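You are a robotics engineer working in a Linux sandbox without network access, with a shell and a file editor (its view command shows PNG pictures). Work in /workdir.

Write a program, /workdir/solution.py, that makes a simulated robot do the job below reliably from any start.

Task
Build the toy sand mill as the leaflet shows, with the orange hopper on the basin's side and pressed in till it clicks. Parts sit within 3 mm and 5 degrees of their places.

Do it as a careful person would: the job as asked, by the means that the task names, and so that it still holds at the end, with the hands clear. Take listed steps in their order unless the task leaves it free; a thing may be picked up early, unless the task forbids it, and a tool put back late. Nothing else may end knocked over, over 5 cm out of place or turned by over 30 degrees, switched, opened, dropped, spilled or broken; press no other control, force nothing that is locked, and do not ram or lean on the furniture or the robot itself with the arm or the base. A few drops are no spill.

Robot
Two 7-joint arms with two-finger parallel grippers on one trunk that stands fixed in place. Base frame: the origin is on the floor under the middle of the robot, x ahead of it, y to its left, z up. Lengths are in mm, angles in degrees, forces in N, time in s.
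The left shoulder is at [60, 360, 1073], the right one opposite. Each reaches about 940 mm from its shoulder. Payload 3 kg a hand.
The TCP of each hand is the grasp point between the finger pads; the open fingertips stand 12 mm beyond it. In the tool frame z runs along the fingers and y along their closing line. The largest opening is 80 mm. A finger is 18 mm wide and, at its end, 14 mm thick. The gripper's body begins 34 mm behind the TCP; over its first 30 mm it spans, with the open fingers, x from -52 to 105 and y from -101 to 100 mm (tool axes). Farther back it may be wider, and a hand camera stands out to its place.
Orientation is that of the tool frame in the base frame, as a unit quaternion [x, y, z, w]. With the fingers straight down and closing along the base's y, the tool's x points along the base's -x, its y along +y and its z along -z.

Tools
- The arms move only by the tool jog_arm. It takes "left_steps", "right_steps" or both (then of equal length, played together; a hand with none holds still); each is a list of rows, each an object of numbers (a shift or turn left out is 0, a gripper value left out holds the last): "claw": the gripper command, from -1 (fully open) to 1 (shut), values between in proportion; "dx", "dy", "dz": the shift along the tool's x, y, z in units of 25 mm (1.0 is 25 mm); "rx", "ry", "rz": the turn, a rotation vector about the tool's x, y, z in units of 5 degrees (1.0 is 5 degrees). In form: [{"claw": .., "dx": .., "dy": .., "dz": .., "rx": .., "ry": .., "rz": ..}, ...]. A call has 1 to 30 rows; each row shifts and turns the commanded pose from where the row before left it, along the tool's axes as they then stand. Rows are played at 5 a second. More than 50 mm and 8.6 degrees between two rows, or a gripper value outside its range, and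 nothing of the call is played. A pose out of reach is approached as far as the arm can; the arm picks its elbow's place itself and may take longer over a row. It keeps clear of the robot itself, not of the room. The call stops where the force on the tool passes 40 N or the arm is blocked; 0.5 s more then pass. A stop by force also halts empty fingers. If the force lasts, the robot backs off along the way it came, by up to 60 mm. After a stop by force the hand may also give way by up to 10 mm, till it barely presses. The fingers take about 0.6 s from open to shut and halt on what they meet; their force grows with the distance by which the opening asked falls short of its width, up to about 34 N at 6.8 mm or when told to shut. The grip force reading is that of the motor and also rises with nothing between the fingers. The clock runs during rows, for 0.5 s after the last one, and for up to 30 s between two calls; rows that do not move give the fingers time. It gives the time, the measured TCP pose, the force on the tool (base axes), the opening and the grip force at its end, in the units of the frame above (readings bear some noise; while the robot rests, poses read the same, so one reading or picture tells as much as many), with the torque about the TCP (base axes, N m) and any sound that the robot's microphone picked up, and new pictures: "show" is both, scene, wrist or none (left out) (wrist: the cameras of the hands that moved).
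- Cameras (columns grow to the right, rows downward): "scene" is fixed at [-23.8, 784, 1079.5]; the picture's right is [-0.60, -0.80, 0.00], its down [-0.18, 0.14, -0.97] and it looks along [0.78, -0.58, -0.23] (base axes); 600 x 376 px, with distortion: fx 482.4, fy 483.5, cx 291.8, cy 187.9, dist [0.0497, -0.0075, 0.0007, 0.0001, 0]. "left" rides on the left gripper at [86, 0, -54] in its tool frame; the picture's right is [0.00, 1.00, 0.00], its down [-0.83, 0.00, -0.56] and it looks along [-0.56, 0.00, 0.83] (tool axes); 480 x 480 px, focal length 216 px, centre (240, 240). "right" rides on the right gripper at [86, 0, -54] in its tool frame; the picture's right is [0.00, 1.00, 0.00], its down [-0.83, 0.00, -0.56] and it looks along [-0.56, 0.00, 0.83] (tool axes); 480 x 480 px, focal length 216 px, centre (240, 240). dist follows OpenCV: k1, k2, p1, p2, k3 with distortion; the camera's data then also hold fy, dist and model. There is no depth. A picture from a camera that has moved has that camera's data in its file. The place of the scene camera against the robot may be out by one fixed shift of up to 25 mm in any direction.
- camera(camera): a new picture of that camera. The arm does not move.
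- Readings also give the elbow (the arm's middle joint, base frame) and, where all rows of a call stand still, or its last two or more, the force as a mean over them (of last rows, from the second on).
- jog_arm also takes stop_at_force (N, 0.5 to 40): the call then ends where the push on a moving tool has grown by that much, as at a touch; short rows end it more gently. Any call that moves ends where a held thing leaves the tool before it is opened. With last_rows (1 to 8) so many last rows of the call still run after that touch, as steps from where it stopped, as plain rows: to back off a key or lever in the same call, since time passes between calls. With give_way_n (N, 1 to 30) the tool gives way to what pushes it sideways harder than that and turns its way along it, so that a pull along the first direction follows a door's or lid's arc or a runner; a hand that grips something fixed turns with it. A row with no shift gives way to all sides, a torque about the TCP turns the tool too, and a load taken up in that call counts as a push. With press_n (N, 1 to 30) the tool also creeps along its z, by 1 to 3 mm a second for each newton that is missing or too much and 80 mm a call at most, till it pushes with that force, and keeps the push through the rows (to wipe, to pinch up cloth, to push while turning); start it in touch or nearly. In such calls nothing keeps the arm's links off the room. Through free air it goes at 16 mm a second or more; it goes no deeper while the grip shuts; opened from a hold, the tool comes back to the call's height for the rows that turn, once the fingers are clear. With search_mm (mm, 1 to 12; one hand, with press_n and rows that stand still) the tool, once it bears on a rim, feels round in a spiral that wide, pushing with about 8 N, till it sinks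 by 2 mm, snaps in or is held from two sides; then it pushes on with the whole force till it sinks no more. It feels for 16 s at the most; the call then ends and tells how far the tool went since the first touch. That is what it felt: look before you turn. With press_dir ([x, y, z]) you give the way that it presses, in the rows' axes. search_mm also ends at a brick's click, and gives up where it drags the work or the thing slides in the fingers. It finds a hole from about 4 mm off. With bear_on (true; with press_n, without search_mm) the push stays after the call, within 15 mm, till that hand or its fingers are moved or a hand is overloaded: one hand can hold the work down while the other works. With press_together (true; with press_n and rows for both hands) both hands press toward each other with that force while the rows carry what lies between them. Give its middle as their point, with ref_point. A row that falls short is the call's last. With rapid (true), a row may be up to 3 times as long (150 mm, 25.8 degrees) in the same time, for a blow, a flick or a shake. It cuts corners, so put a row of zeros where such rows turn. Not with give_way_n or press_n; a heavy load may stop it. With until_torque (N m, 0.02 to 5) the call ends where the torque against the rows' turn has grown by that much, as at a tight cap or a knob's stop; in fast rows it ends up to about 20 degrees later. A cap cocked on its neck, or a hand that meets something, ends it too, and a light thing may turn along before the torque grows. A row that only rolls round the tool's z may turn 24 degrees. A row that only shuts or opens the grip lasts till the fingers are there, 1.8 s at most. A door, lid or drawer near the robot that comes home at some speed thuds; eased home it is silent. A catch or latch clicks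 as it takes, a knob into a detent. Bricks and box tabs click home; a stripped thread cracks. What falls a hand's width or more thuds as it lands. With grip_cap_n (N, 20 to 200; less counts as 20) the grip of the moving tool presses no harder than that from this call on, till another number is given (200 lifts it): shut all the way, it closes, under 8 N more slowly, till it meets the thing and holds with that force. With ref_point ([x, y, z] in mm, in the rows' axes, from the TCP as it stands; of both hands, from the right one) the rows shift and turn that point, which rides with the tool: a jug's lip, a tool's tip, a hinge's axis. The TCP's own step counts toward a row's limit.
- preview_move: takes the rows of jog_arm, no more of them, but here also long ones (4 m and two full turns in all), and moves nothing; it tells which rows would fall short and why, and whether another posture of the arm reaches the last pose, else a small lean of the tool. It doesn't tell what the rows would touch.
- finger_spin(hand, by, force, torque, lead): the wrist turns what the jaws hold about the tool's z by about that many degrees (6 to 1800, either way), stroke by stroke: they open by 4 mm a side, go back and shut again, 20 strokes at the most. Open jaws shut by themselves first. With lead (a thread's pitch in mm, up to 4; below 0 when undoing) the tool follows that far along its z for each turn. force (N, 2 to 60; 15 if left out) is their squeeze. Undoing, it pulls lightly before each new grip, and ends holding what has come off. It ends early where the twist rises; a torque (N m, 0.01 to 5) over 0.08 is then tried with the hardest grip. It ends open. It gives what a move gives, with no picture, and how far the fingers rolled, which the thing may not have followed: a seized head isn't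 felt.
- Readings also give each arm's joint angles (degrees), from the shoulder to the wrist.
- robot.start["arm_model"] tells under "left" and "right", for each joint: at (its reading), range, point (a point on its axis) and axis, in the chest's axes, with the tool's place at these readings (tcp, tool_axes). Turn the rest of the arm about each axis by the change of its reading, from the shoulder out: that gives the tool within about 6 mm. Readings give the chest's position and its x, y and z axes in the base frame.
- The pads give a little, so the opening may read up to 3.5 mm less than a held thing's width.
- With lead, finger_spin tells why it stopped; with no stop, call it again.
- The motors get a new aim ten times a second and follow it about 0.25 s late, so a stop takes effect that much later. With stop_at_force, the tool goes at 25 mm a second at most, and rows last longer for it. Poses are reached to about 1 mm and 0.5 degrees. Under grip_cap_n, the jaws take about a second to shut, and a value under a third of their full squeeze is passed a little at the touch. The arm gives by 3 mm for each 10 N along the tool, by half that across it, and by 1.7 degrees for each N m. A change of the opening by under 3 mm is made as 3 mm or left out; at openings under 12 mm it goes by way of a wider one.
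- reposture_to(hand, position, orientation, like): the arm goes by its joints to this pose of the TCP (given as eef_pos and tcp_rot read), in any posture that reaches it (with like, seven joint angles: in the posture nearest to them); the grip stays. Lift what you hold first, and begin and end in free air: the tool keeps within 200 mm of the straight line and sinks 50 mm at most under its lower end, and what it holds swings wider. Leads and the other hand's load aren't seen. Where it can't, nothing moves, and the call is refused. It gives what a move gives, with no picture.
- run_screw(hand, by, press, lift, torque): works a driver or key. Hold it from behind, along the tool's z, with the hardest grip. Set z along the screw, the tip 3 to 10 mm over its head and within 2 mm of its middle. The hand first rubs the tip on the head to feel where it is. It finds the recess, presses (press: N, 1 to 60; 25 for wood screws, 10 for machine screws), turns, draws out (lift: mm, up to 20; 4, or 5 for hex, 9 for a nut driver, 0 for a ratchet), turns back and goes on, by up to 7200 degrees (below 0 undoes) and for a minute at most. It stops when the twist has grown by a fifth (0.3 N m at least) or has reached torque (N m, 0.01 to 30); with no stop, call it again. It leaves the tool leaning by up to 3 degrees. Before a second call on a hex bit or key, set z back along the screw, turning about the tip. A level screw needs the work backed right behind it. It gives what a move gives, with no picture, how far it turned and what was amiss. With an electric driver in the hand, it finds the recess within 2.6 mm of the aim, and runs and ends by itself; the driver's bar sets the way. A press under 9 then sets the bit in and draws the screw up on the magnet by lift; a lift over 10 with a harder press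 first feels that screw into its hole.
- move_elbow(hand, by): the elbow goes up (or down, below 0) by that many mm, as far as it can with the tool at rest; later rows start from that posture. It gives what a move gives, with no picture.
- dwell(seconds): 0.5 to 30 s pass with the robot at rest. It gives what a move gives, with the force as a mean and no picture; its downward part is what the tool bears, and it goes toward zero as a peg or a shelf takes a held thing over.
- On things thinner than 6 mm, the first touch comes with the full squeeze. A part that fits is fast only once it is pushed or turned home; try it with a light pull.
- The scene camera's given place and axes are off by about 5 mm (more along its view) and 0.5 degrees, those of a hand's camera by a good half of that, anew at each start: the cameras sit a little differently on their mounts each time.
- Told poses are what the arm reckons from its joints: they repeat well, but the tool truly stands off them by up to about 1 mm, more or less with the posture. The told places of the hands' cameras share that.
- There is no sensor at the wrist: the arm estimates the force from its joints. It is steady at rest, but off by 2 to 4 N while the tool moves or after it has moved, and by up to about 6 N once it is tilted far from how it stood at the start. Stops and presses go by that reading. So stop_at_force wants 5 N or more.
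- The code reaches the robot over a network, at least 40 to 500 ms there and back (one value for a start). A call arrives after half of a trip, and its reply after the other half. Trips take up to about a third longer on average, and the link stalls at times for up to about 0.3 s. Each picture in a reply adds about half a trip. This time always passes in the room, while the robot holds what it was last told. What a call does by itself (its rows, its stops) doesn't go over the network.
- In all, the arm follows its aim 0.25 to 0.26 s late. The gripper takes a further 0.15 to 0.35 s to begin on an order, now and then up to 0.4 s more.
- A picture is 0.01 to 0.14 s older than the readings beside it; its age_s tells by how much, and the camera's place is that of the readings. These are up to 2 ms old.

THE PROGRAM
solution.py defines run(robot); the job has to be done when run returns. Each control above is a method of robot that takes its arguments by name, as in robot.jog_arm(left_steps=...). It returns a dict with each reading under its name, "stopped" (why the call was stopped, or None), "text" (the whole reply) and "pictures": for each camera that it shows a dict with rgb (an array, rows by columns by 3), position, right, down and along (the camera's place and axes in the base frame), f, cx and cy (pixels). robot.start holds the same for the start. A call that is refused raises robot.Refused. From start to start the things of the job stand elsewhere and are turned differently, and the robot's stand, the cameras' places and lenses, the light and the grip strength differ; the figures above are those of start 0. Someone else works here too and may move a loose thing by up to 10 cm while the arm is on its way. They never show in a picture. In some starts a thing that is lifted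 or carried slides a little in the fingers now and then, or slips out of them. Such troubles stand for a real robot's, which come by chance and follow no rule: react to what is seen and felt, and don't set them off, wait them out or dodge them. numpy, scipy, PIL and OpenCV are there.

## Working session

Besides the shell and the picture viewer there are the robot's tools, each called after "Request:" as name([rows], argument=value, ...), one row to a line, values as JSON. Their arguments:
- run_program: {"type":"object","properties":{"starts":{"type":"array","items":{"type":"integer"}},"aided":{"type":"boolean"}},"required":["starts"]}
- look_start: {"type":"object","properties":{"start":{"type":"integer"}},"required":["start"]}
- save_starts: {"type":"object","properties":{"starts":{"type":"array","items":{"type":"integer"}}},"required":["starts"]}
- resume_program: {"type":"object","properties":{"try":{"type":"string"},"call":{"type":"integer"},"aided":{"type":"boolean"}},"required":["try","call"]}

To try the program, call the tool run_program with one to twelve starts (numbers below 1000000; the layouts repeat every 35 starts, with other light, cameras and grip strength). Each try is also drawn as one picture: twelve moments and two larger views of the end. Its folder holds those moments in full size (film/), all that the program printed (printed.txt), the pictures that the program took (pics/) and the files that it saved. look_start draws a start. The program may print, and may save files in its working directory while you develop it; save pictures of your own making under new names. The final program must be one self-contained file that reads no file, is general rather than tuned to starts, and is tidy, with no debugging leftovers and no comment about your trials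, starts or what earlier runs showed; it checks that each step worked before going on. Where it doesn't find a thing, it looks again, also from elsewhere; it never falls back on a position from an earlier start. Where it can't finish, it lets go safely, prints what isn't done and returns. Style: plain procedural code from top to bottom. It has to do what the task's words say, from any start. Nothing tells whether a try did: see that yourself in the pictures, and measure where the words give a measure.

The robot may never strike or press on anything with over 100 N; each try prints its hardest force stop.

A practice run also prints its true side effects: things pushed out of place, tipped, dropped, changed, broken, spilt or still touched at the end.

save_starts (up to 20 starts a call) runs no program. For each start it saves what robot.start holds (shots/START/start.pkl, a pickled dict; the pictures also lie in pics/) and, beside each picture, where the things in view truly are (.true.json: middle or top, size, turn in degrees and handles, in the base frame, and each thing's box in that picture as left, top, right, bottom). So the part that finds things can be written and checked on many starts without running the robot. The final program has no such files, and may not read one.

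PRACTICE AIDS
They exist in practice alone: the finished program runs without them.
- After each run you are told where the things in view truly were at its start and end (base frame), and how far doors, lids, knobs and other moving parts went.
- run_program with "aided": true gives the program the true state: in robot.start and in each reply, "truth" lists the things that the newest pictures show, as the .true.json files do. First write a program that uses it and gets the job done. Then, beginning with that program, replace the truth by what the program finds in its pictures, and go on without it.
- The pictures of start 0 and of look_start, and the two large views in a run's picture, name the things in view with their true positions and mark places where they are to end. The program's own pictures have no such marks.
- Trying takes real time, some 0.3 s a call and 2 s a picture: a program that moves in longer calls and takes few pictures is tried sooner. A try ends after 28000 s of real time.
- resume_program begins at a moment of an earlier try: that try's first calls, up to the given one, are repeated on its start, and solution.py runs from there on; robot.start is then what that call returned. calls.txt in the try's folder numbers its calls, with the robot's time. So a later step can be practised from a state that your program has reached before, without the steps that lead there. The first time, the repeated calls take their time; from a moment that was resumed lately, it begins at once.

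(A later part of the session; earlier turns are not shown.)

```bash
cd /workdir && cat src/20_vision.py src/30_find.py
```

```text
# ---------------------------------------------------------------- pictures

# Points on the black pad's outline, y counted from the pad's face, each with its outward direction.
PAD_MARKS = np.array([(9, y, 8.95, 0, 0, 1) for y in (2.5, 4.5, 6.5)]
                     + [(9, 9.2, z, 0, 1, 0) for z in (-2, 1, 4, 6)]
                     + [(x, 8.47, -5.6, 0, 1, 0) for x in (6, 2, -2, -6)]
                     + [(-9, y, -5.45, 0, 0, -1) for y in (2.5, 4.5, 6.5)])
FINGER_OUTLINE = [box(-10, 10, -2, 15, -7, 11),
                  np.vstack([box(-10, 10, 7, 17, -6, -5), box(-12, 12, 16, 34, -32, -30)]),
                  box(-14, 14, 8, 50, -40, -24)]


def nominal_mount(hand):
    """The camera's pose in the tool frame, as the robot reckons it."""
    return shift(86, -SIDE[hand], -54) @ turn("y", -34.2) @ turn("z", 90)


def ramp(values, middle, half):
    return np.clip(0.5 + (values - middle) / (2 * half), 0, 1)


def colour_maps(rgb):
    """For each of the colours, how surely each pixel has it, from 0 to 255."""
    hue, saturation, value = cv2.split(cv2.cvtColor(rgb, cv2.COLOR_RGB2HSV))
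    chroma = saturation * value
    maps = []
    for low, high, least in HUES.values():
        off = np.abs((hue - (low + high) / 2 + 180) % 360 - 180)
        maps.append((1 - ramp(off, (high - low) / 2, 2)) * ramp(chroma / (value + 6), least, 0.1))
    plain = 1 - np.max(maps, axis=0)
    level = float(np.percentile(value[:300], 65))
    dark = 1 - ramp(value, 0.38 * level, 0.1 * level)
    ground = np.where((plain > 0.5) & (dark < 0.5), value, level).clip(0, 255).astype(np.uint8)
    ground = cv2.resize(cv2.medianBlur(ground[::6, ::6].copy(), 27), value.shape[::-1])
    bright = ramp(value / (ground + 1.0), 1.12, 0.07) * (1 - ramp(saturation, 0.17, 0.05))
    maps += [dark * (1 - ramp(chroma, 20, 6)), plain * (1 - dark), bright]
    return (np.array(maps) * 255).astype(np.uint8)


def project(view, points):
    seen = carry(inverse(view["camera"]), points)
    return seen[..., :2] / np.maximum(seen[..., 2:], 1) * view["f"] + view["centre"]


def sample(image, pixels):
    if not len(pixels):
        return np.zeros(pixels.shape[:-1] + image.shape[2:])
    grid = pixels.astype(np.float32).reshape(len(pixels), -1, 2).clip(-9, 9999)
    values = cv2.remap(image, grid, None, cv2.INTER_LINEAR, borderMode=cv2.BORDER_REPLICATE)
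    return values.reshape(pixels.shape[:-1] + image.shape[2:])


def mount_view(view, mount):
    """Places a view's camera and masks what its own hand covers."""
    view["camera"] = view["tool"] @ mount
    free = np.zeros(view["rgb"].shape[:2], np.uint8)
    free[3:int(project(view, carry(view["tool"], [0, 0, -24]))[1]), 3:-3] = 255
    for side, corners in itertools.product((1, -1), FINGER_OUTLINE):
        pixels = project(view, carry(view["tool"], (corners + [0, view["width"] / 2, 0]) * [1, side, 1]))
        cv2.fillConvexPoly(free, cv2.convexHull(pixels.round().astype(np.int32)), 0)
    view["free"] = free


def make_view(world, hand, picture):
    told = shift(*picture["position"])
    told[:3, :3] = Rotation.from_matrix(np.c_[picture["right"], picture["down"], picture["along"]]).as_matrix()
    rgb = cv2.GaussianBlur((picture["rgb"] / world["cast"][hand]).astype(np.float32), (0, 0), 0.7)
    view = {"hand": hand, "tool": told @ inverse(nominal_mount(hand)), "width": world["reading"][hand + "_width"],
            "rgb": rgb, "maps": colour_maps(rgb), "f": picture["f"],
            "centre": np.array([picture["cx"], picture["cy"]]) - 0.5}
    mount_view(view, world["mount"][hand])
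    return view


def look(world, hand):
    return make_view(world, hand, world["robot"].camera(camera=hand)["pictures"][hand])


def colour_cast(picture):
    """A camera's colour cast, from the white gripper body at the picture's foot."""
    body = np.median(picture["rgb"][-50:].reshape(-1, 3), axis=0) * [1.02, 1, 0.97]
    return body / body.mean()


# ---------------------------------------------------------------- fitting shapes to pictures

def first_hit(thing, eye, points):
    """Where the rays from the eye through the points enter a thing: 1 at the point, infinite for a miss."""
    form, back = shape(thing["kind"]), inverse(thing["pose"])
    eye = carry(back, eye)
    rays = carry(back, points) - eye
    hit = np.full(len(rays), np.inf)
    to_middle = form["middle"] - eye
    near = to_middle @ to_middle - (unit(rays) @ to_middle) ** 2 < form["radius"] ** 2
    if near.any():
        normals = form["planes"][:, :3]
        rate = rays[near] @ normals.T + 1e-9
        cross = -(normals @ eye + form["planes"][:, 3] + 0.2) / rate
        enter = np.maximum.reduceat(np.where(rate < 0, cross, 0), form["first"], axis=1)
        leave = np.minimum.reduceat(np.where(rate > 0, cross, np.inf), form["first"], axis=1)
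        hit[near] = np.where(enter < leave, enter, np.inf).min(axis=1)
    return hit


def in_sight(world, view, thing, points):
    """Which of a thing's points are in the picture and hidden by nothing."""
    seen = sample(view["free"], project(view, points)) > 250
    for other in [thing, *others_than(world, thing)]:
        if seen.any():
            seen[seen] = first_hit(other, view["camera"][:3, 3], points[seen]) > 0.995
    return seen


def others_than(world, *things):
    return [other for other in world["things"]
            if not other["lost"] and all(other is not thing for thing in things)]


def visible_edges(world, view, thing):
    """A thing's edge points in sight: place, pixel, outward normal, colour, and whether on its outline."""
    form, pose, eye = shape(thing["kind"]), thing["pose"], view["camera"][:3, 3]
    to_eye = unit(carry(inverse(pose), eye) - form["edge"])
    a, b = np.sum(to_eye * form["face_a"], axis=1), np.sum(to_eye * form["face_b"], axis=1)
    grazed = (a > 0) != (b > 0)
    chosen = np.flatnonzero(grazed | (form["sharp"] & (a > 0.12) & (b > 0.12)))
    chosen = chosen[in_sight(world, view, thing, carry(pose, form["edge"][chosen]))]
    edge = form["edge"][chosen]
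    pixels = project(view, carry(pose, edge))
    normals = unit(project(view, carry(pose, edge + 0.2 * form["along"][chosen])) - pixels)[:, ::-1] * [1, -1]
    outward = project(view, carry(pose, edge + 0.2 * (form["face_a"] + form["face_b"])[chosen])) - pixels
    normals *= np.where(np.sum(outward * normals, axis=1) < 0, -1, 1)[:, None]
    misses = [np.isinf(first_hit(thing, eye, carry(view["camera"], np.c_[
        (pixels + aside * normals - view["centre"]) / view["f"], np.ones(len(pixels))]))) for aside in (2, 3, -3)]
    outer = grazed[chosen] & misses[0]
    keep = outer | ~(misses[1] | misses[2])
    return carry(pose, edge[keep]), pixels[keep], normals[keep], form["edge_colour"][chosen[keep]], outer[keep]


def cross_sections(pixels, normals, reach):
    return pixels[:, None] + np.arange(-reach - 2, reach + 2.1, 0.5)[:, None] * normals[:, None]


def strongest_steps(view, sections, normals, gate, reach):
    """The offset in pixels of the best step in colour along each section, and a weight for it."""
    aside = 0.7 * (normals[:, ::-1] * [1, -1])[:, None]
    profile = (sample(view["rgb"], sections - aside) + sample(view["rgb"], sections + aside)) / 2
    slope = norm(profile[:, 5:-3] - profile[:, 3:-5])
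    peak = np.zeros(slope.shape, bool)
    peak[:, 1:-1] = (slope[:, 1:-1] >= slope[:, :-2]) & (slope[:, 1:-1] > slope[:, 2:])
    offsets = np.arange(-reach, reach + 0.1, 0.5)
    best = np.argmax(np.sqrt(slope) * gate * peak * np.exp(-0.5 * (offsets / reach) ** 2), axis=1)
    rows, best = np.arange(len(best)), best.clip(1, len(offsets) - 2)
    before, at, after = slope[rows, best - 1], slope[rows, best], slope[rows, best + 1]
    fine = np.clip(0.25 * (after - before) / np.maximum(2 * at - before - after, 1e-6), -0.5, 0.5)
    return offsets[best] + fine, ramp(at * gate[rows, best] * peak[rows, best], 8, 5)


def match_edges(world, view, thing, reach):
    """Pairs a thing's edge points with the picture's edges up to reach pixels away."""
    points, pixels, normals, colours, outer = visible_edges(world, view, thing)
    sections = cross_sections(pixels, normals, reach)
    share = np.zeros(sections.shape[:2])
    for colour in np.unique(colours):
        share[colours == colour] = sample(view["maps"][colour], sections[colours == colour]) / 255
    inside, outside = share[:, :-8], share[:, 8:]
    gate = np.where((outer & (colours != WHITE))[:, None], inside * (1.05 - outside), np.maximum(inside, outside))
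    gate = gate * (sample(view["free"], sections[:, 4:-4]) > 250)
    offsets, weights = strongest_steps(view, sections, normals, gate, reach)
    return {"points": points, "normals": normals, "offsets": offsets, "weights": weights, "outer": outer}


def match_pads(view, reach):
    marks = np.vstack([(PAD_MARKS + [0, view["width"] / 2, 0, 0, 0, 0]) * [1, side, 1, 1, side, 1]
                       for side in (1, -1)])
    points = carry(view["tool"], marks[:, :3])
    pixels = project(view, points)
    normals = unit(project(view, carry(view["tool"], marks[:, :3] + 0.2 * marks[:, 3:])) - pixels)
    along = np.where(marks[:, 4:5] == 0, [0, 1, 0], np.where(marks[:, :1] == 9, [0, 0, 1], [1, 0, 0]))
    tangents = unit(project(view, carry(view["tool"], marks[:, :3] + 0.2 * along)) - pixels)
    normals = unit(normals - tangents * np.sum(normals * tangents, axis=1)[:, None])
    sections = cross_sections(pixels, normals, reach)
    light = sample(view["rgb"], sections).mean(axis=2) + 10
    gate = ramp(light[:, 8:] / light[:, :-8], 1.6, 0.4) * (1 - ramp(light[:, :-8], 100, 25))
    offsets, weights = strongest_steps(view, sections, normals, gate, reach)
    return {"points": points, "normals": normals, "offsets": offsets, "weights": weights}


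def sensitivity(view, match, frame):
    """How many pixels each matched point moves along its normal for a twist of it in the given frame."""
    seen = carry(inverse(view["camera"]), match["points"])
    depthwise = -np.sum(match["normals"] * seen[:, :2], axis=1) / seen[:, 2]
    slope = np.c_[match["normals"], depthwise] * view["f"] / seen[:, 2:] @ view["camera"][:3, :3].T @ frame[:3, :3]
    return np.c_[slope, np.cross(carry(inverse(frame), match["points"]), slope)]


def improved(twists, slack, terms, reach):
    """One robust least-squares step for twists that are each expected to stay within their slack.

    A term is a match with the rows of the twists that it depends on and its sensitivity to them.
    """
    normal = np.diag(1 / slack.ravel() ** 2)
    pull = -normal @ twists.ravel()
    for match, rows, slopes in terms:
        columns = (6 * np.array(rows)[:, None] + np.arange(6)).ravel()
        weighted = slopes.T * match["weights"] / (1 + (3 * match["offsets"] / reach) ** 2)
        normal[np.ix_(columns, columns)] += weighted @ slopes
        pull[columns] += weighted @ match["offsets"]
    return twists + np.linalg.solve(normal, pull).reshape(twists.shape)


def slack_of(x, y, z, about_x, about_y, about_z):
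    return np.array([x, y, z, *np.radians([about_x, about_y, about_z])])


ON_TABLE = slack_of(10, 10, 0.5, 0.1, 0.1, 15)
LYING = slack_of(10, 10, 1.5, 4, 4, 15)


def fit(world, things, views, slack, reaches=(6, 4, 3, 2, 2), frame=None):
    """Moves things, as one body, onto their edges in the views."""
    frame = shift(*middle_of(things[0])) if frame is None else frame
    before = [inverse(frame) @ thing["pose"] for thing in things]
    motion = np.zeros(6)
    for reach in reaches:
        matches = [(view, match_edges(world, view, thing, reach)) for view in views for thing in things]
        terms = [(match, [0], sensitivity(view, match, frame @ shift(*motion[:3]))) for view, match in matches]
        motion = improved(motion, slack, terms, reach)
        for thing, pose in zip(things, before):
            thing["pose"] = frame @ twist(motion) @ pose


def calibrate(world, views, reaches):
    """Fits the cameras' mounts to the finger pads and to the parts found so far, and the table's height."""
    things = [thing for thing in others_than(world) if thing["kind"] not in ("leaflet", "ball")]
    slack = np.array([slack_of(3, 3, 3, 0.25, 0.25, 0.25)] * 2 + [slack_of(0.01, 0.01, 15, 1e-4, 1e-4, 1e-4)]
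                     + [slack_of(0.35, 0.35, 0.35, 0.06, 0.06, 0.06)] * len(views)
                     + [slack_of(10, 10, 0.1, 0.05, 0.05, 10)] * len(things))
    twists = np.zeros(slack.shape)
    table, frames = world["table"], [shift(*thing["pose"][:3, 3]) for thing in things]
    before = [inverse(frame) @ thing["pose"] for frame, thing in zip(frames, things)]
    for k, hand in enumerate(HANDS):
        error = inverse(nominal_mount(hand)) @ world["mount"][hand]
        twists[k] = *error[:3, 3], *rotvec(error)
    for reach in reaches:
        terms = []
        for v, view in enumerate(views, 3):
            k = HANDS.index(view["hand"])
            mount_view(view, world["mount"][view["hand"]])
            match = match_pads(view, reach)
            terms.append((match, [k], -sensitivity(view, match, view["camera"])))
            view["camera"] = view["tool"] @ twist(twists[v]) @ world["mount"][view["hand"]]
            for t, (thing, frame) in enumerate(zip(things, frames), 3 + len(views)):
                if gap(frame, view["camera"])[0] < 520:
                    match = match_edges(world, view, thing, reach)
                    own = sensitivity(view, match, frame)
                    slopes = np.c_[-sensitivity(view, match, view["camera"]), own,
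                                   -sensitivity(view, match, view["tool"]), own]
                    terms.append((match, [k, 2, v, t], slopes))
        twists = improved(twists, slack, terms, reach)
        world["mount"] = {hand: nominal_mount(hand) @ twist(twists[k]) for k, hand in enumerate(HANDS)}
        for motion, thing, frame, pose in zip(twists[3 + len(views):], things, frames, before):
            thing["pose"] = raised(frame @ twist(motion) @ pose, twists[2, 2])
            world["table"] = table + twists[2, 2]
    for view in views:
        mount_view(view, world["mount"][view["hand"]])


def colour_share(world, view, thing):
    """Of a thing's skin in sight, the pixels that have its colour, and all of them."""
    form, pose = shape(thing["kind"]), thing["pose"]
    to_eye = carry(inverse(pose), view["camera"][:3, 3]) - form["skin"]
    area = np.sum(unit(to_eye) * form["normal"], axis=1) * (3 * view["f"] / norm(to_eye)) ** 2
    chosen = np.flatnonzero(area > 0)
    chosen = chosen[in_sight(world, view, thing, carry(pose, form["skin"][chosen]))]
    columns, rows = project(view, carry(pose, form["skin"][chosen])).round().astype(int).T
    return np.array([area[chosen] @ view["maps"][form["skin_colour"][chosen], rows, columns] / 255,
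                     area[chosen].sum()])


def likeness(world, thing, views):
    """How well the views bear a thing out, from 0 to 1, by its edges and its colour; and the pixels in sight."""
    coloured, pixels = sum(colour_share(world, view, thing) for view in views)
    found, expected = 0.0, 3.0
    for view in views:
        match = match_edges(world, view, thing, 3)
        counts = np.where(match["outer"], 1, 0.7 if thing["kind"] == "bridge" else 0.2)
        found += counts @ (match["weights"] * (1 - ramp(np.abs(match["offsets"]), 1.3, 0.6)))
        expected += counts.sum()
    return found / expected * min(1.0, coloured / (0.7 * pixels + 1)), pixels


# ---------------------------------------------------------------- finding things

CELL = 4
WORKSPACE = (280, -720, 1240, 900)
CONVINCING = 0.5


def evidence(views, colour, height, area):
    """A map of a level plane, indexed by x and y: how much the views agree that it has a colour there."""
    size = (int((area[3] - area[1]) / CELL), int((area[2] - area[0]) / CELL))
    plane = np.array([[0, CELL, area[0]], [CELL, 0, area[1]], [0, 0, height], [0, 0, 1]], float)
    x, y = area[0] + CELL * np.arange(size[1])[:, None], area[1] + CELL * np.arange(size[0])
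    votes, voters = np.zeros(size[::-1], np.float32), np.full(size[::-1], 0.3, np.float32)
    for view in views:
        lens = np.array([[view["f"], 0, view["centre"][0]], [0, view["f"], view["centre"][1]], [0, 0, 1]])
        to_pixels = lens @ (inverse(view["camera"]) @ plane)[:3]
        if "tinted" not in view:
            view["tinted"] = view["maps"][:BLACK].max(axis=0)
        own, tinted, free = (
            cv2.warpPerspective(image, to_pixels, size, flags=cv2.WARP_INVERSE_MAP | cv2.INTER_LINEAR)
            / np.float32(255) for image in (view["maps"][colour], view["tinted"], view["free"]))
        eye, along = view["camera"][:3, 3], view["camera"][:3, 2]
        ahead = (x - eye[0]) * along[0] + (y - eye[1]) * along[1] + (height - eye[2]) * along[2]
        free *= (ahead > 40) & (ahead < 750)
        votes += free * own
        voters += free * (1 - 0.7 * np.maximum(tinted - own, 0))
    return votes / voters


def probes(kind, rest):
    """Points that tell a resting thing from its surroundings: place, colour and weight."""
    form, random = shape(kind), np.random.default_rng(0)
    points, normals = carry(rest, form["skin"]), form["normal"] @ rest[:3, :3].T
    colours = form["skin_colour"]
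    if kind == "bridge":
        colours = np.where((normals[:, 2] > 0.5) & (points[:, 2] > 20), BRIGHT, WHITE)
    used = np.unique(colours[colours != WHITE])
    rows = []
    for colour in used:
        own = random.permutation(np.flatnonzero(colours == colour))
        around = points[own] + 9 * normals[own]
        if kind in ("bridge", "leaflet"):
            flat = random.normal(size=(len(own), 3))
            around = points[own] + 16 * unit(np.cross(normals[own], flat))
        around = around[norm(around[:, None] - points[own]).min(axis=1) > 6]
        around = around[around[:, 2] > 0]
        for group, weight in ((points[own] - normals[own], 1.0), (around, -0.8)):
            group = group[:72 // len(used)]
            rows += [(point, colour, weight / len(group) / len(used)) for point in group]
    return rows


def sweep(kind, rest, views, table, area, layers, count):
    """The best scores and poses for a thing resting somewhere in the area; layers keeps the evidence."""
    marks = probes(kind, rest)
    points = np.array([point for point, _, _ in marks])
    border = 1 + int(norm(points[:, :2]).max() / CELL)
    maps = []
    for point, colour, _ in marks:
        key = (colour, CELL * round((table + point[2]) / CELL))
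        if key not in layers:
            layers[key] = evidence(views, *key, area)
        maps.append(layers[key])
    rows, columns = maps[0].shape
    maps = [np.pad(layer * np.float32(weight), border) for layer, (_, _, weight) in zip(maps, marks)]
    is_round = kind in ("hopper", "strainer", "ball") and abs(rest[2, 2]) > 0.99
    yaws = [0] if is_round else range(-60, 61, 2) if kind == "leaflet" else range(0, 360, 10)
    scores = np.zeros((len(yaws), rows, columns), np.float32)
    for score, yaw in zip(scores, yaws):
        cells = border + np.round(carry(turn("z", yaw), points)[:, :2] / CELL).astype(int)
        for layer, (i, j) in zip(maps, cells):
            score += layer[i:i + rows, j:j + columns]
    best = []
    for _ in range(count):
        k, i, j = np.unravel_index(scores.argmax(), scores.shape)
        pose = shift(area[0] + CELL * i, area[1] + CELL * j, table) @ turn("z", yaws[k]) @ rest
        best.append((float(scores[k, i, j]), pose))
        alike = np.abs((np.array(yaws) - yaws[k] + 90) % 180 - 90) < 35
        scores[alike, max(i - 6, 0):i + 7, max(j - 6, 0):j + 7] = -1
    return best


def upright(kind):
    return rests(kind)[0] if kind == "wheel" else np.eye(4)


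def nearest_views(views, thing, count=5):
    middle = middle_of(thing)
    return sorted(views, key=lambda view: norm(view["camera"][:3, 3] - middle)
                  + 1000 * (sample(view["free"], project(view, middle[None]))[0] < 250))[:count]


def overlaps(world, thing):
    """Whether a thing would stand inside another one or behind the leaflet's face."""
    points = carry(thing["pose"], shape(thing["kind"])["cloud"])
    for other in others_than(world, thing):
        local = carry(inverse(other["pose"]), points)
        if other["kind"] == "leaflet":
            local = carry(inverse(SHEET), local)
            if np.mean((local[:, 0] > 0) & (np.abs(local[:, 1]) < 220)) > 0.15:
                return True
        elif np.mean(depth_in(shape(other["kind"])["pieces"], local) > -2) > 0.2:
            return True
    return False


def hunt(world, thing, views, area=WORKSPACE, fallen=False):
    """Searches the views for a thing and, where it shows convincingly, sets its pose."""
    kind, layers, trials = thing["kind"], {}, []
    last = thing["pose"]
    for k, rest in enumerate(rests(kind) if fallen else [upright(kind)]):
        found = sweep(kind, rest, views, world["table"], area, layers, 12 if kind == "bridge" else 7)
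        for score, pose in found:
            if kind in ("leaflet", "ball"):
                trials.append((CONVINCING + score - 0.2, pose))
            elif score > max(0.08, 0.4 * found[0][0]):
                centre = shift(*carry(pose, shape(kind)["middle"]))
                for yaw in (0, 180) if kind in ("bridge", "base") or k > 0 else (0,):
                    thing["pose"] = centre @ turn("z", yaw) @ inverse(centre) @ pose
                    if not overlaps(world, thing):
                        near = nearest_views(views, thing)
                        fit(world, [thing], near, LYING if k else ON_TABLE, (6, 5, 4, 3, 2))
                        if not overlaps(world, thing):
                            trials.append((likeness(world, thing, near)[0], thing["pose"]))
    score, pose = max(trials, key=lambda trial: trial[0], default=(0, last))
    thing["lost"] = score < CONVINCING
    thing["pose"] = last if thing["lost"] else pose
    return score


def guess_table(views):
    """The table's height to a few millimetres: that at which the views agree best on the mill's base."""
    top = min(view["camera"][2, 3] for view in views)
    layers = {}
    return max(np.arange(top - 480, top - 200, 8), key=lambda height: sweep(
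        "base", np.eye(4), views, height, WORKSPACE, layers, 1)[0][0])
```

```bash
cd /workdir && cat src/40_arm.py dev/survey_test.py dev/basic.py dev/mont.py; head -c 3000 summ.txt
```

```text
# ---------------------------------------------------------------- arms

def forward(arm, joints):
    """For rows of joint angles: the tool's axes and place and each joint's axis and place, from the chest."""
    spin, offset = np.tile(np.eye(3), (len(joints), 1, 1)), np.zeros((len(joints), 3))
    axes, points = [], []
    for k, (axis, point) in enumerate(zip(np.array(arm["axis"]), np.array(arm["point"]))):
        axes.append(spin @ axis)
        points.append(spin @ point + offset)
        spin = spin @ Rotation.from_rotvec(np.radians(joints[:, k:k + 1] - arm["at"][k]) * axis).as_matrix()
        offset = points[-1] - spin @ point
    return (spin @ np.array(arm["tool_axes"]).T, spin @ np.array(arm["tcp"]) + offset,
            np.stack(axes, axis=1), np.stack(points, axis=1))


def shoulder(world, hand):
    return world["chest"] + world["arm"][hand]["point"][0]


def lean_and_roll(world, hand, pose):
    """A tool's lean from the vertical as a rotation vector, and its roll as the last joint would read it."""
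    lean = tilted_onto(pose[:3, 2])
    yaw = bearing(-(lean @ pose)[:3, 0]) - bearing(pose[:3, 3] - shoulder(world, hand))
    middle = np.mean(world["arm"][hand]["range"][6])
    return -rotvec(lean), (SIDE[hand] * yaw - middle + 180) % 360 - 180 + middle


def postures(world, hand, poses):
    """Elbow-up joint angles for tool poses, their strain (infinite out of reach) and the joints' places."""
    arm, poses = world["arm"][hand], np.array(poses)
    low, high = np.array(arm["range"], float).T + [[8], [-8]]
    low[3], low[4], high[4] = 42, -110, 110
    joints = np.tile([0.0, 25, 0, 105, 0, 55, 0], (len(poses), 1))
    out = poses[:, :3, 3] - 200 * poses[:, :3, 2] - shoulder(world, hand)
    heading = np.degrees(np.arctan2(out[:, 1], out[:, 0]))
    yaw = np.degrees(np.arctan2(-poses[:, 1, 0] - poses[:, 0, 1], poses[:, 1, 1] - poses[:, 0, 0]))
    middle = (low[6] + high[6]) / 2
    joints[:, 0] = -SIDE[hand] * heading
    joints[:, 6] = (SIDE[hand] * (yaw - heading) - middle + 180) % 360 - 180 + middle
    moving = [0, 1, 3, 4, 5, 6]
    for _ in range(12):
        spin, place, axes, points = forward(arm, joints)
        turning = Rotation.from_matrix(poses[:, :3, :3] @ spin.transpose(0, 2, 1)).as_rotvec()
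        error = np.c_[(poses[:, :3, 3] - world["chest"] - place) / 400, turning]
        slopes = np.concatenate([np.cross(axes, place[:, None] - points) / 400, axes], axis=2)[:, moving]
        step = np.linalg.solve(slopes @ slopes.transpose(0, 2, 1) + 1e-3 * np.eye(6), slopes @ error[..., None])
        joints[:, moving] += np.degrees(step[..., 0]).clip(-25, 25)
        joints = joints.clip(low, high)
    room = np.minimum(joints - low, high - joints)
    strain = np.sum(np.maximum(1 - room / 20, 0) ** 2, axis=1) + np.maximum(1 - joints[:, 5] / 20, 0) ** 2
    strain[(norm(error) > 0.003) | (joints[:, 5] < 6)] = np.inf
    return joints, strain, points + world["chest"]


def tool_pose(world, hand):
    pose = shift(*world["reading"][hand + "_eef_pos"])
    pose[:3, :3] = Rotation.from_quat(world["reading"][hand + "_tcp_rot"]).as_matrix()
    return pose


def opening_of(world, hand):
    return world["reading"][hand + "_width"]


def jog(world, hand, goals=(), step=40, spin=8, opening=None, still=0, **options):
    """Moves the tool in straight lines through the goals. Returns why it was stopped, or None."""
    marks = [world["aim"][hand]]
    for goal in goals:
        distance, angle = gap(marks[-1], goal)
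        count = max(1, int(np.ceil(max(distance / step, angle / spin))))
        marks += [blend(marks[-1], goal, (k + 1) / count) for k in range(count)]
    marks += [marks[-1]] * still
    rows = []
    for a, b in zip(marks, marks[1:]):
        change = inverse(a) @ b
        numbers = np.r_[change[:3, 3] / 25, np.degrees(rotvec(change)) / 5].round(6)
        rows.append(dict(zip(("dx", "dy", "dz", "rx", "ry", "rz"), numbers.tolist())))
        if opening is not None:
            rows[-1]["claw"] = float(np.clip(1 - opening / 40, -1, 1))
    for first in range(0, len(rows), 30):
        world["reading"] = world["robot"].jog_arm(**{hand + "_steps": rows[first:first + 30]}, **options)
        aim, reached = marks[min(first + 30, len(rows))], tool_pose(world, hand)
        distance, angle = gap(aim, reached)
        # Rows count from the commanded pose, which the readings only tell to about a millimetre.
        on_course = not world["reading"]["stopped"] and distance < 2 and angle < 1
        world["aim"][hand] = blend(aim, reached, 0.3 * bool(len(goals))) if on_course else reached
        if world["reading"]["stopped"]:
            return world["reading"]["stopped"]
    return None


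def set_fingers(world, hand, opening):
    jog(world, hand, opening=opening, still=3)


def straighten(world, hand):
    """Brings the elbow back up where turning the tool has let it wander."""
    pose = world["aim"][hand]
    joints, strain, _ = postures(world, hand, [pose])
    if np.isfinite(strain[0]) and np.abs(joints[0] - world["reading"][hand + "_joint angles"]).max() > 15:
        try:
            world["reading"] = world["robot"].reposture_to(
                hand=hand, position=pose[:3, 3].tolist(), like=joints[0].tolist(),
                orientation=Rotation.from_matrix(pose[:3, :3]).as_quat().tolist())
        except world["robot"].Refused:
            return
        world["aim"][hand] = tool_pose(world, hand) if world["reading"]["stopped"] else pose


def arc(world, hand, start, goal):
    """Poses along a straight line, rolling the tool the way round that the last joint allows."""
    (lean_a, roll_a), (lean_b, roll_b) = lean_and_roll(world, hand, start), lean_and_roll(world, hand, goal)
    swing = angle_between(*unit(np.array([start[:2, 3], goal[:2, 3]]) - shoulder(world, hand)[:2]))
    turning = abs(roll_b - roll_a) + swing + np.degrees(norm(lean_b - lean_a))
    count = max(1, int(np.ceil(max(gap(start, goal)[0] / 30, turning / 7.5))))
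    poses = []
    for share in np.arange(1, count) / count:
        place = start[:3, 3] + share * (goal[:3, 3] - start[:3, 3])
        yaw = bearing(place - shoulder(world, hand)) + SIDE[hand] * (roll_a + share * (roll_b - roll_a))
        poses.append(twist([*place, *(lean_a + share * (lean_b - lean_a))]) @ hand_pose([0, 0, 0], yaw))
    return poses + [goal]


def new_world(robot):
    world = {"robot": robot, "reading": robot.start, "arm": robot.start["arm_model"], "table": None,
             "chest": np.array(robot.start["chest position"], float),
             "mount": {hand: nominal_mount(hand) for hand in HANDS},
             "cast": {hand: colour_cast(robot.start["pictures"][hand]) for hand in HANDS}}
    world["aim"] = {hand: tool_pose(world, hand) for hand in HANDS}
    kinds = ["leaflet", "ball", "base", "green", "green", "blue", "blue", "wheel", "wheel", "hopper", "strainer", "flag", "bridge"]
    world["things"] = [{"kind": kind, "pose": np.eye(4), "lost": True} for kind in kinds]
    return world
def run(robot):
    import pickle
    world=new_world(robot); P=[]
    def go(h,pose):
        jog(world,h,arc(world,h,world['aim'][h],pose),still=1); straighten(world,h)
    def shot(h):
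        p=robot.camera(camera=h)['pictures'][h]; P.append((h,p))
    z=max(world['aim'][h][2,3] for h in HANDS); z=1060
    for h in HANDS:
        go(h,hand_pose([480,SIDE[h]*200,z],0,12)); shot(h)
    for h in HANDS:
        go(h,hand_pose([520,SIDE[h]*480,z],-SIDE[h]*35,8)); shot(h)
    z=robot.start['truth'][0]['foot_top_z'][0]+190
    for h in HANDS:
        s=SIDE[h]
        for x,y,yaw,lean in ((470,500,0,14),(470,270,0,14),(480,30,0,14),(640,110,-75,0),(620,280,-170,0),(650,440,-80,0),(650,430,70,0)):
            go(h,hand_pose([x,s*y,z],s*yaw,lean)); shot(h)
        go(h,hand_pose([350,s*480,1100],0))
    pickle.dump((robot.start,P),open('survey.pkl','wb'))
import numpy as np, pickle, time
from scipy.spatial.transform import Rotation as Rot
DOWN=np.diag([-1.,1,-1])
CAM=np.array([86.,0,-54])
def Rz(a): return Rot.from_euler('z',a,degrees=True).as_matrix()
def Ry(a): return Rot.from_euler('y',a,degrees=True).as_matrix()
def Rx(a): return Rot.from_euler('x',a,degrees=True).as_matrix()
S={}
def pose(h):
    r=S['r']; return np.array(r[h+'_eef_pos'],float),Rot.from_quat(r[h+'_tcp_rot']).as_matrix()
def rows(p,R,p1,R1,step=45,turn=8,claw=None):
    rv=Rot.from_matrix(R.T@R1).as_rotvec(degrees=True)
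    n=int(max(1,np.ceil(np.linalg.norm(p1-p)/step),np.ceil(np.linalg.norm(rv)/turn)))
    out=[];d=(p1-p)/n;dR=Rot.from_rotvec(rv/n,degrees=True).as_matrix()
    for i in range(n):
        v=R.T@d/25; w=rv/n/5
        out.append(dict(dx=v[0],dy=v[1],dz=v[2],rx=w[0],ry=w[1],rz=w[2]))
        if claw is not None: out[-1]['claw']=claw
        R=R@dR
    return out
def move(h,p1,R1=None,step=45,turn=8,claw=None,**kw):
    p,R=pose(h); p1=np.array(p1,float)
    if R1 is None: R1=R
    rs=rows(p,R,p1,R1,step,turn,claw)
    for i in range(0,len(rs),30):
        S['r']=S['robot'].jog_arm(**{h+'_steps':rs[i:i+30]},**kw)
        if S['r']['stopped']: break
    p,R=pose(h)
    print(h,'t',S['r']['time_s'],'to',p1.round(1),'err',(p-p1).round(1),Rot.from_matrix(R@R1.T).as_rotvec(degrees=True).round(2),'F',S['r'][h+'_ft_force'],'w',S['r'][h+'_width'],S['r'][h+'_joint angles'],S['r']['stopped'])
    return S['r']
PICS=[]
def snap(h,tag):
    r=S['robot'].camera(camera=h)
    d=dict(r['pictures'][h]); d['tag']=tag; d['truth']=r.get('truth'); d['hand']=h
    if h!='scene': d['tcp']=pose(h); d['width']=S['r'][h+'_width']
    PICS.append(d); print('pic',len(PICS)-1,tag)
    return r
def save():
    pickle.dump(PICS,open('pics.pkl','wb'))
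import sys,pickle,cv2,numpy as np
run=sys.argv[1]; idx=eval(sys.argv[2]); cols=int(sys.argv[3]); sc=float(sys.argv[4]) if len(sys.argv)>4 else 1
crop=eval(sys.argv[5]) if len(sys.argv)>5 else None
P=pickle.load(open(run+'/pics.pkl','rb'))
ims=[]
for i in idx:
    im=P[i]['rgb'][:,:,::-1]
    if crop: im=im[crop[1]:crop[3],crop[0]:crop[2]]
    if P[i]['hand']!='scene': im=im[::-1,::-1]
    im=cv2.resize(np.ascontiguousarray(im),None,fx=sc,fy=sc,interpolation=cv2.INTER_CUBIC if sc>=1 else cv2.INTER_AREA)
    cv2.putText(im,f"{i} {P[i]['tag']}",(5,20),0,0.6,(255,0,255),2); ims.append(im)
H=max(i.shape[0] for i in ims);W=max(i.shape[1] for i in ims)
ims=[np.pad(i,((0,H-i.shape[0]),(0,W-i.shape[1]),(0,0))) for i in ims]
while len(ims)%cols: ims.append(ims[0]*0)
cv2.imwrite('/workdir/pics/m.png',np.vstack([np.hstack(ims[i:i+cols]) for i in range(0,len(ims),cols)]))
--- 0 [464.2, 309.4, 1074.3] [407.2, -51.1, 1069.5] [ -23.8  784.  1079.5]
    yellow mill base [808.0, 330.0, 756.0] [167.0, 100.0, 25.0] -61.0 0 [744.0, 769.0] 
    blue side frame [600.0, 361.0, 779.0] [52.0, 16.0, 71.0] 28.0 0 [744.0, 815.0] 
    blue side frame [638.0, 447.0, 779.0] [52.0, 16.0, 71.0] -122.0 0 [744.0, 815.0] 
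    red paddle wheel [782.0, 635.0, 777.0] [76.0, 72.0, 67.0] -153.0 0 [744.0, 811.0] 
    green side frame [558.0, 128.0, 791.0] [52.0, 16.0, 95.0] -36.0 0 [744.0, 839.0] 
    green side frame [714.0, 173.0, 791.0] [52.0, 16.0, 95.0] 22.0 0 [744.0, 839.0] 
    red paddle wheel [776.0, -210.0, 777.0] [76.0, 72.0, 67.0] -55.0 0 [744.0, 811.0] 
    white bridge [558.0, 519.0, 770.0] [98.0, 74.0, 52.0] -163.0 0 [744.0, 796.0] 
    purple strainer [821.0, 155.0, 761.0] [58.0, 58.0, 34.0] -134.0 0 [744.0, 778.0] 
    pink flag [663.0, 385.0, 787.0] [36.0, 20.0, 86.0] 49.0 0 [744.0, 830.0] 
    orange hopper [633.0, -44.0, 771.0] [58.0, 58.0, 54.0] 10.0 0 [744.0, 798.0] 
--- 1 [587.8, 266.4, 1067.2] [575.2, -164.5, 1030.2] [ 506.8 -718.  1153.5]
    yellow mill base [790.0, 181.0, 751.0] [167.0, 100.0, 25.0] -1.0 0 [738.0, 763.0] 
    blue side frame [640.0, 54.0, 774.0] [52.0, 16.0, 71.0] 78.0 0 [738.0, 809.0] 
    blue side frame [576.0, 248.0, 774.0] [52.0, 16.0, 71.0] -96.0 0 [738.0, 809.0] 
    red paddle wheel [762.0, 472.0, 772.0] [76.0, 72.0, 67.0] 113.0 0 [738.0, 806.0] 
    green side frame [709.0, 19.0, 786.0] [52.0, 16.0, 95.0] 86.0 0 [738.0, 833.0] 
    green side frame [613.0, 159.0, 786.0] [52.0, 16.0, 95.0] -110.0 0 [738.0, 833.0] 
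    red paddle wheel [628.0, -128.0, 772.0] [76.0, 72.0, 67.0] 116.0 0 [738.0, 806.0] 
    white bridge [557.0, 401.0, 764.0] [98.0, 74.0, 52.0] 21.0 0 [738.0, 790.0] 
    purple strainer [737.0, -236.0, 755.0] [58.0, 58.0, 34.0] 124.0 0 [738.0, 772.0] 
    pink flag [853.0, 316.0, 781.0] [36.0, 20.0, 86.0] -149.0 0 [738.0, 824.0] 
    orange hopper [875.0, 16.0, 765.0] [58.0, 58.0, 54.0] 134.0 0 [738.0, 792.0] 
    tennis ball [901.0, -97.0, 775.0] [66.0, 66.0, 66.0] 116.0 0 [742.0, 808.0] 
    black trinket dish [901.0, -97.0, 748.0] [100.0, 100.0, 20.0] -64.0 0 [738.0, 758.0] 
--- 2 [384.2, 442.2, 1065.4] [649.0, -42.1, 1049.2] [  90.1  935.  1104. ]
    yellow mill base [501.0, 454.0, 756.0] [167.0, 100.0, 25.0] -161.0 0 [743.0, 768.0] 
    blue side frame [768.0, 443.0, 779.0] [52.0, 16.0, 71.0] -159.0 0 [743.0, 814.0] 
    blue side frame [776.0, 361.0, 779.0] [52.0, 16.0, 71.0] -53.0 0 [743.0, 814.0] 
    red paddle wheel [676.0, 676.0, 777.0] [76.0, 72.0, 67.0] 24.0 0 [743.0, 811.0] 
    green side frame [718.0, 344.0, 791.0] [52.0, 16.0, 95.0] -12.0 0 [743.0, 838.0] 
    green side frame [807.0, -145.0, 791.0] [52.0, 16.0, 95.0] 111.0 0 [743.0, 838.0] 
    red paddle wheel [690.0, -102.0, 777.0] [76.0, 72.0, 67.0] -37.0 0 [743.0, 811.0] 
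    white bridge [471.0, 299.0, 769.0] [98.0, 74.0, 52.0] 82.0 0 [743.0, 795.0] 
    purple strainer [855.0, 228.0, 760.0] [58.0, 58.0, 34
```

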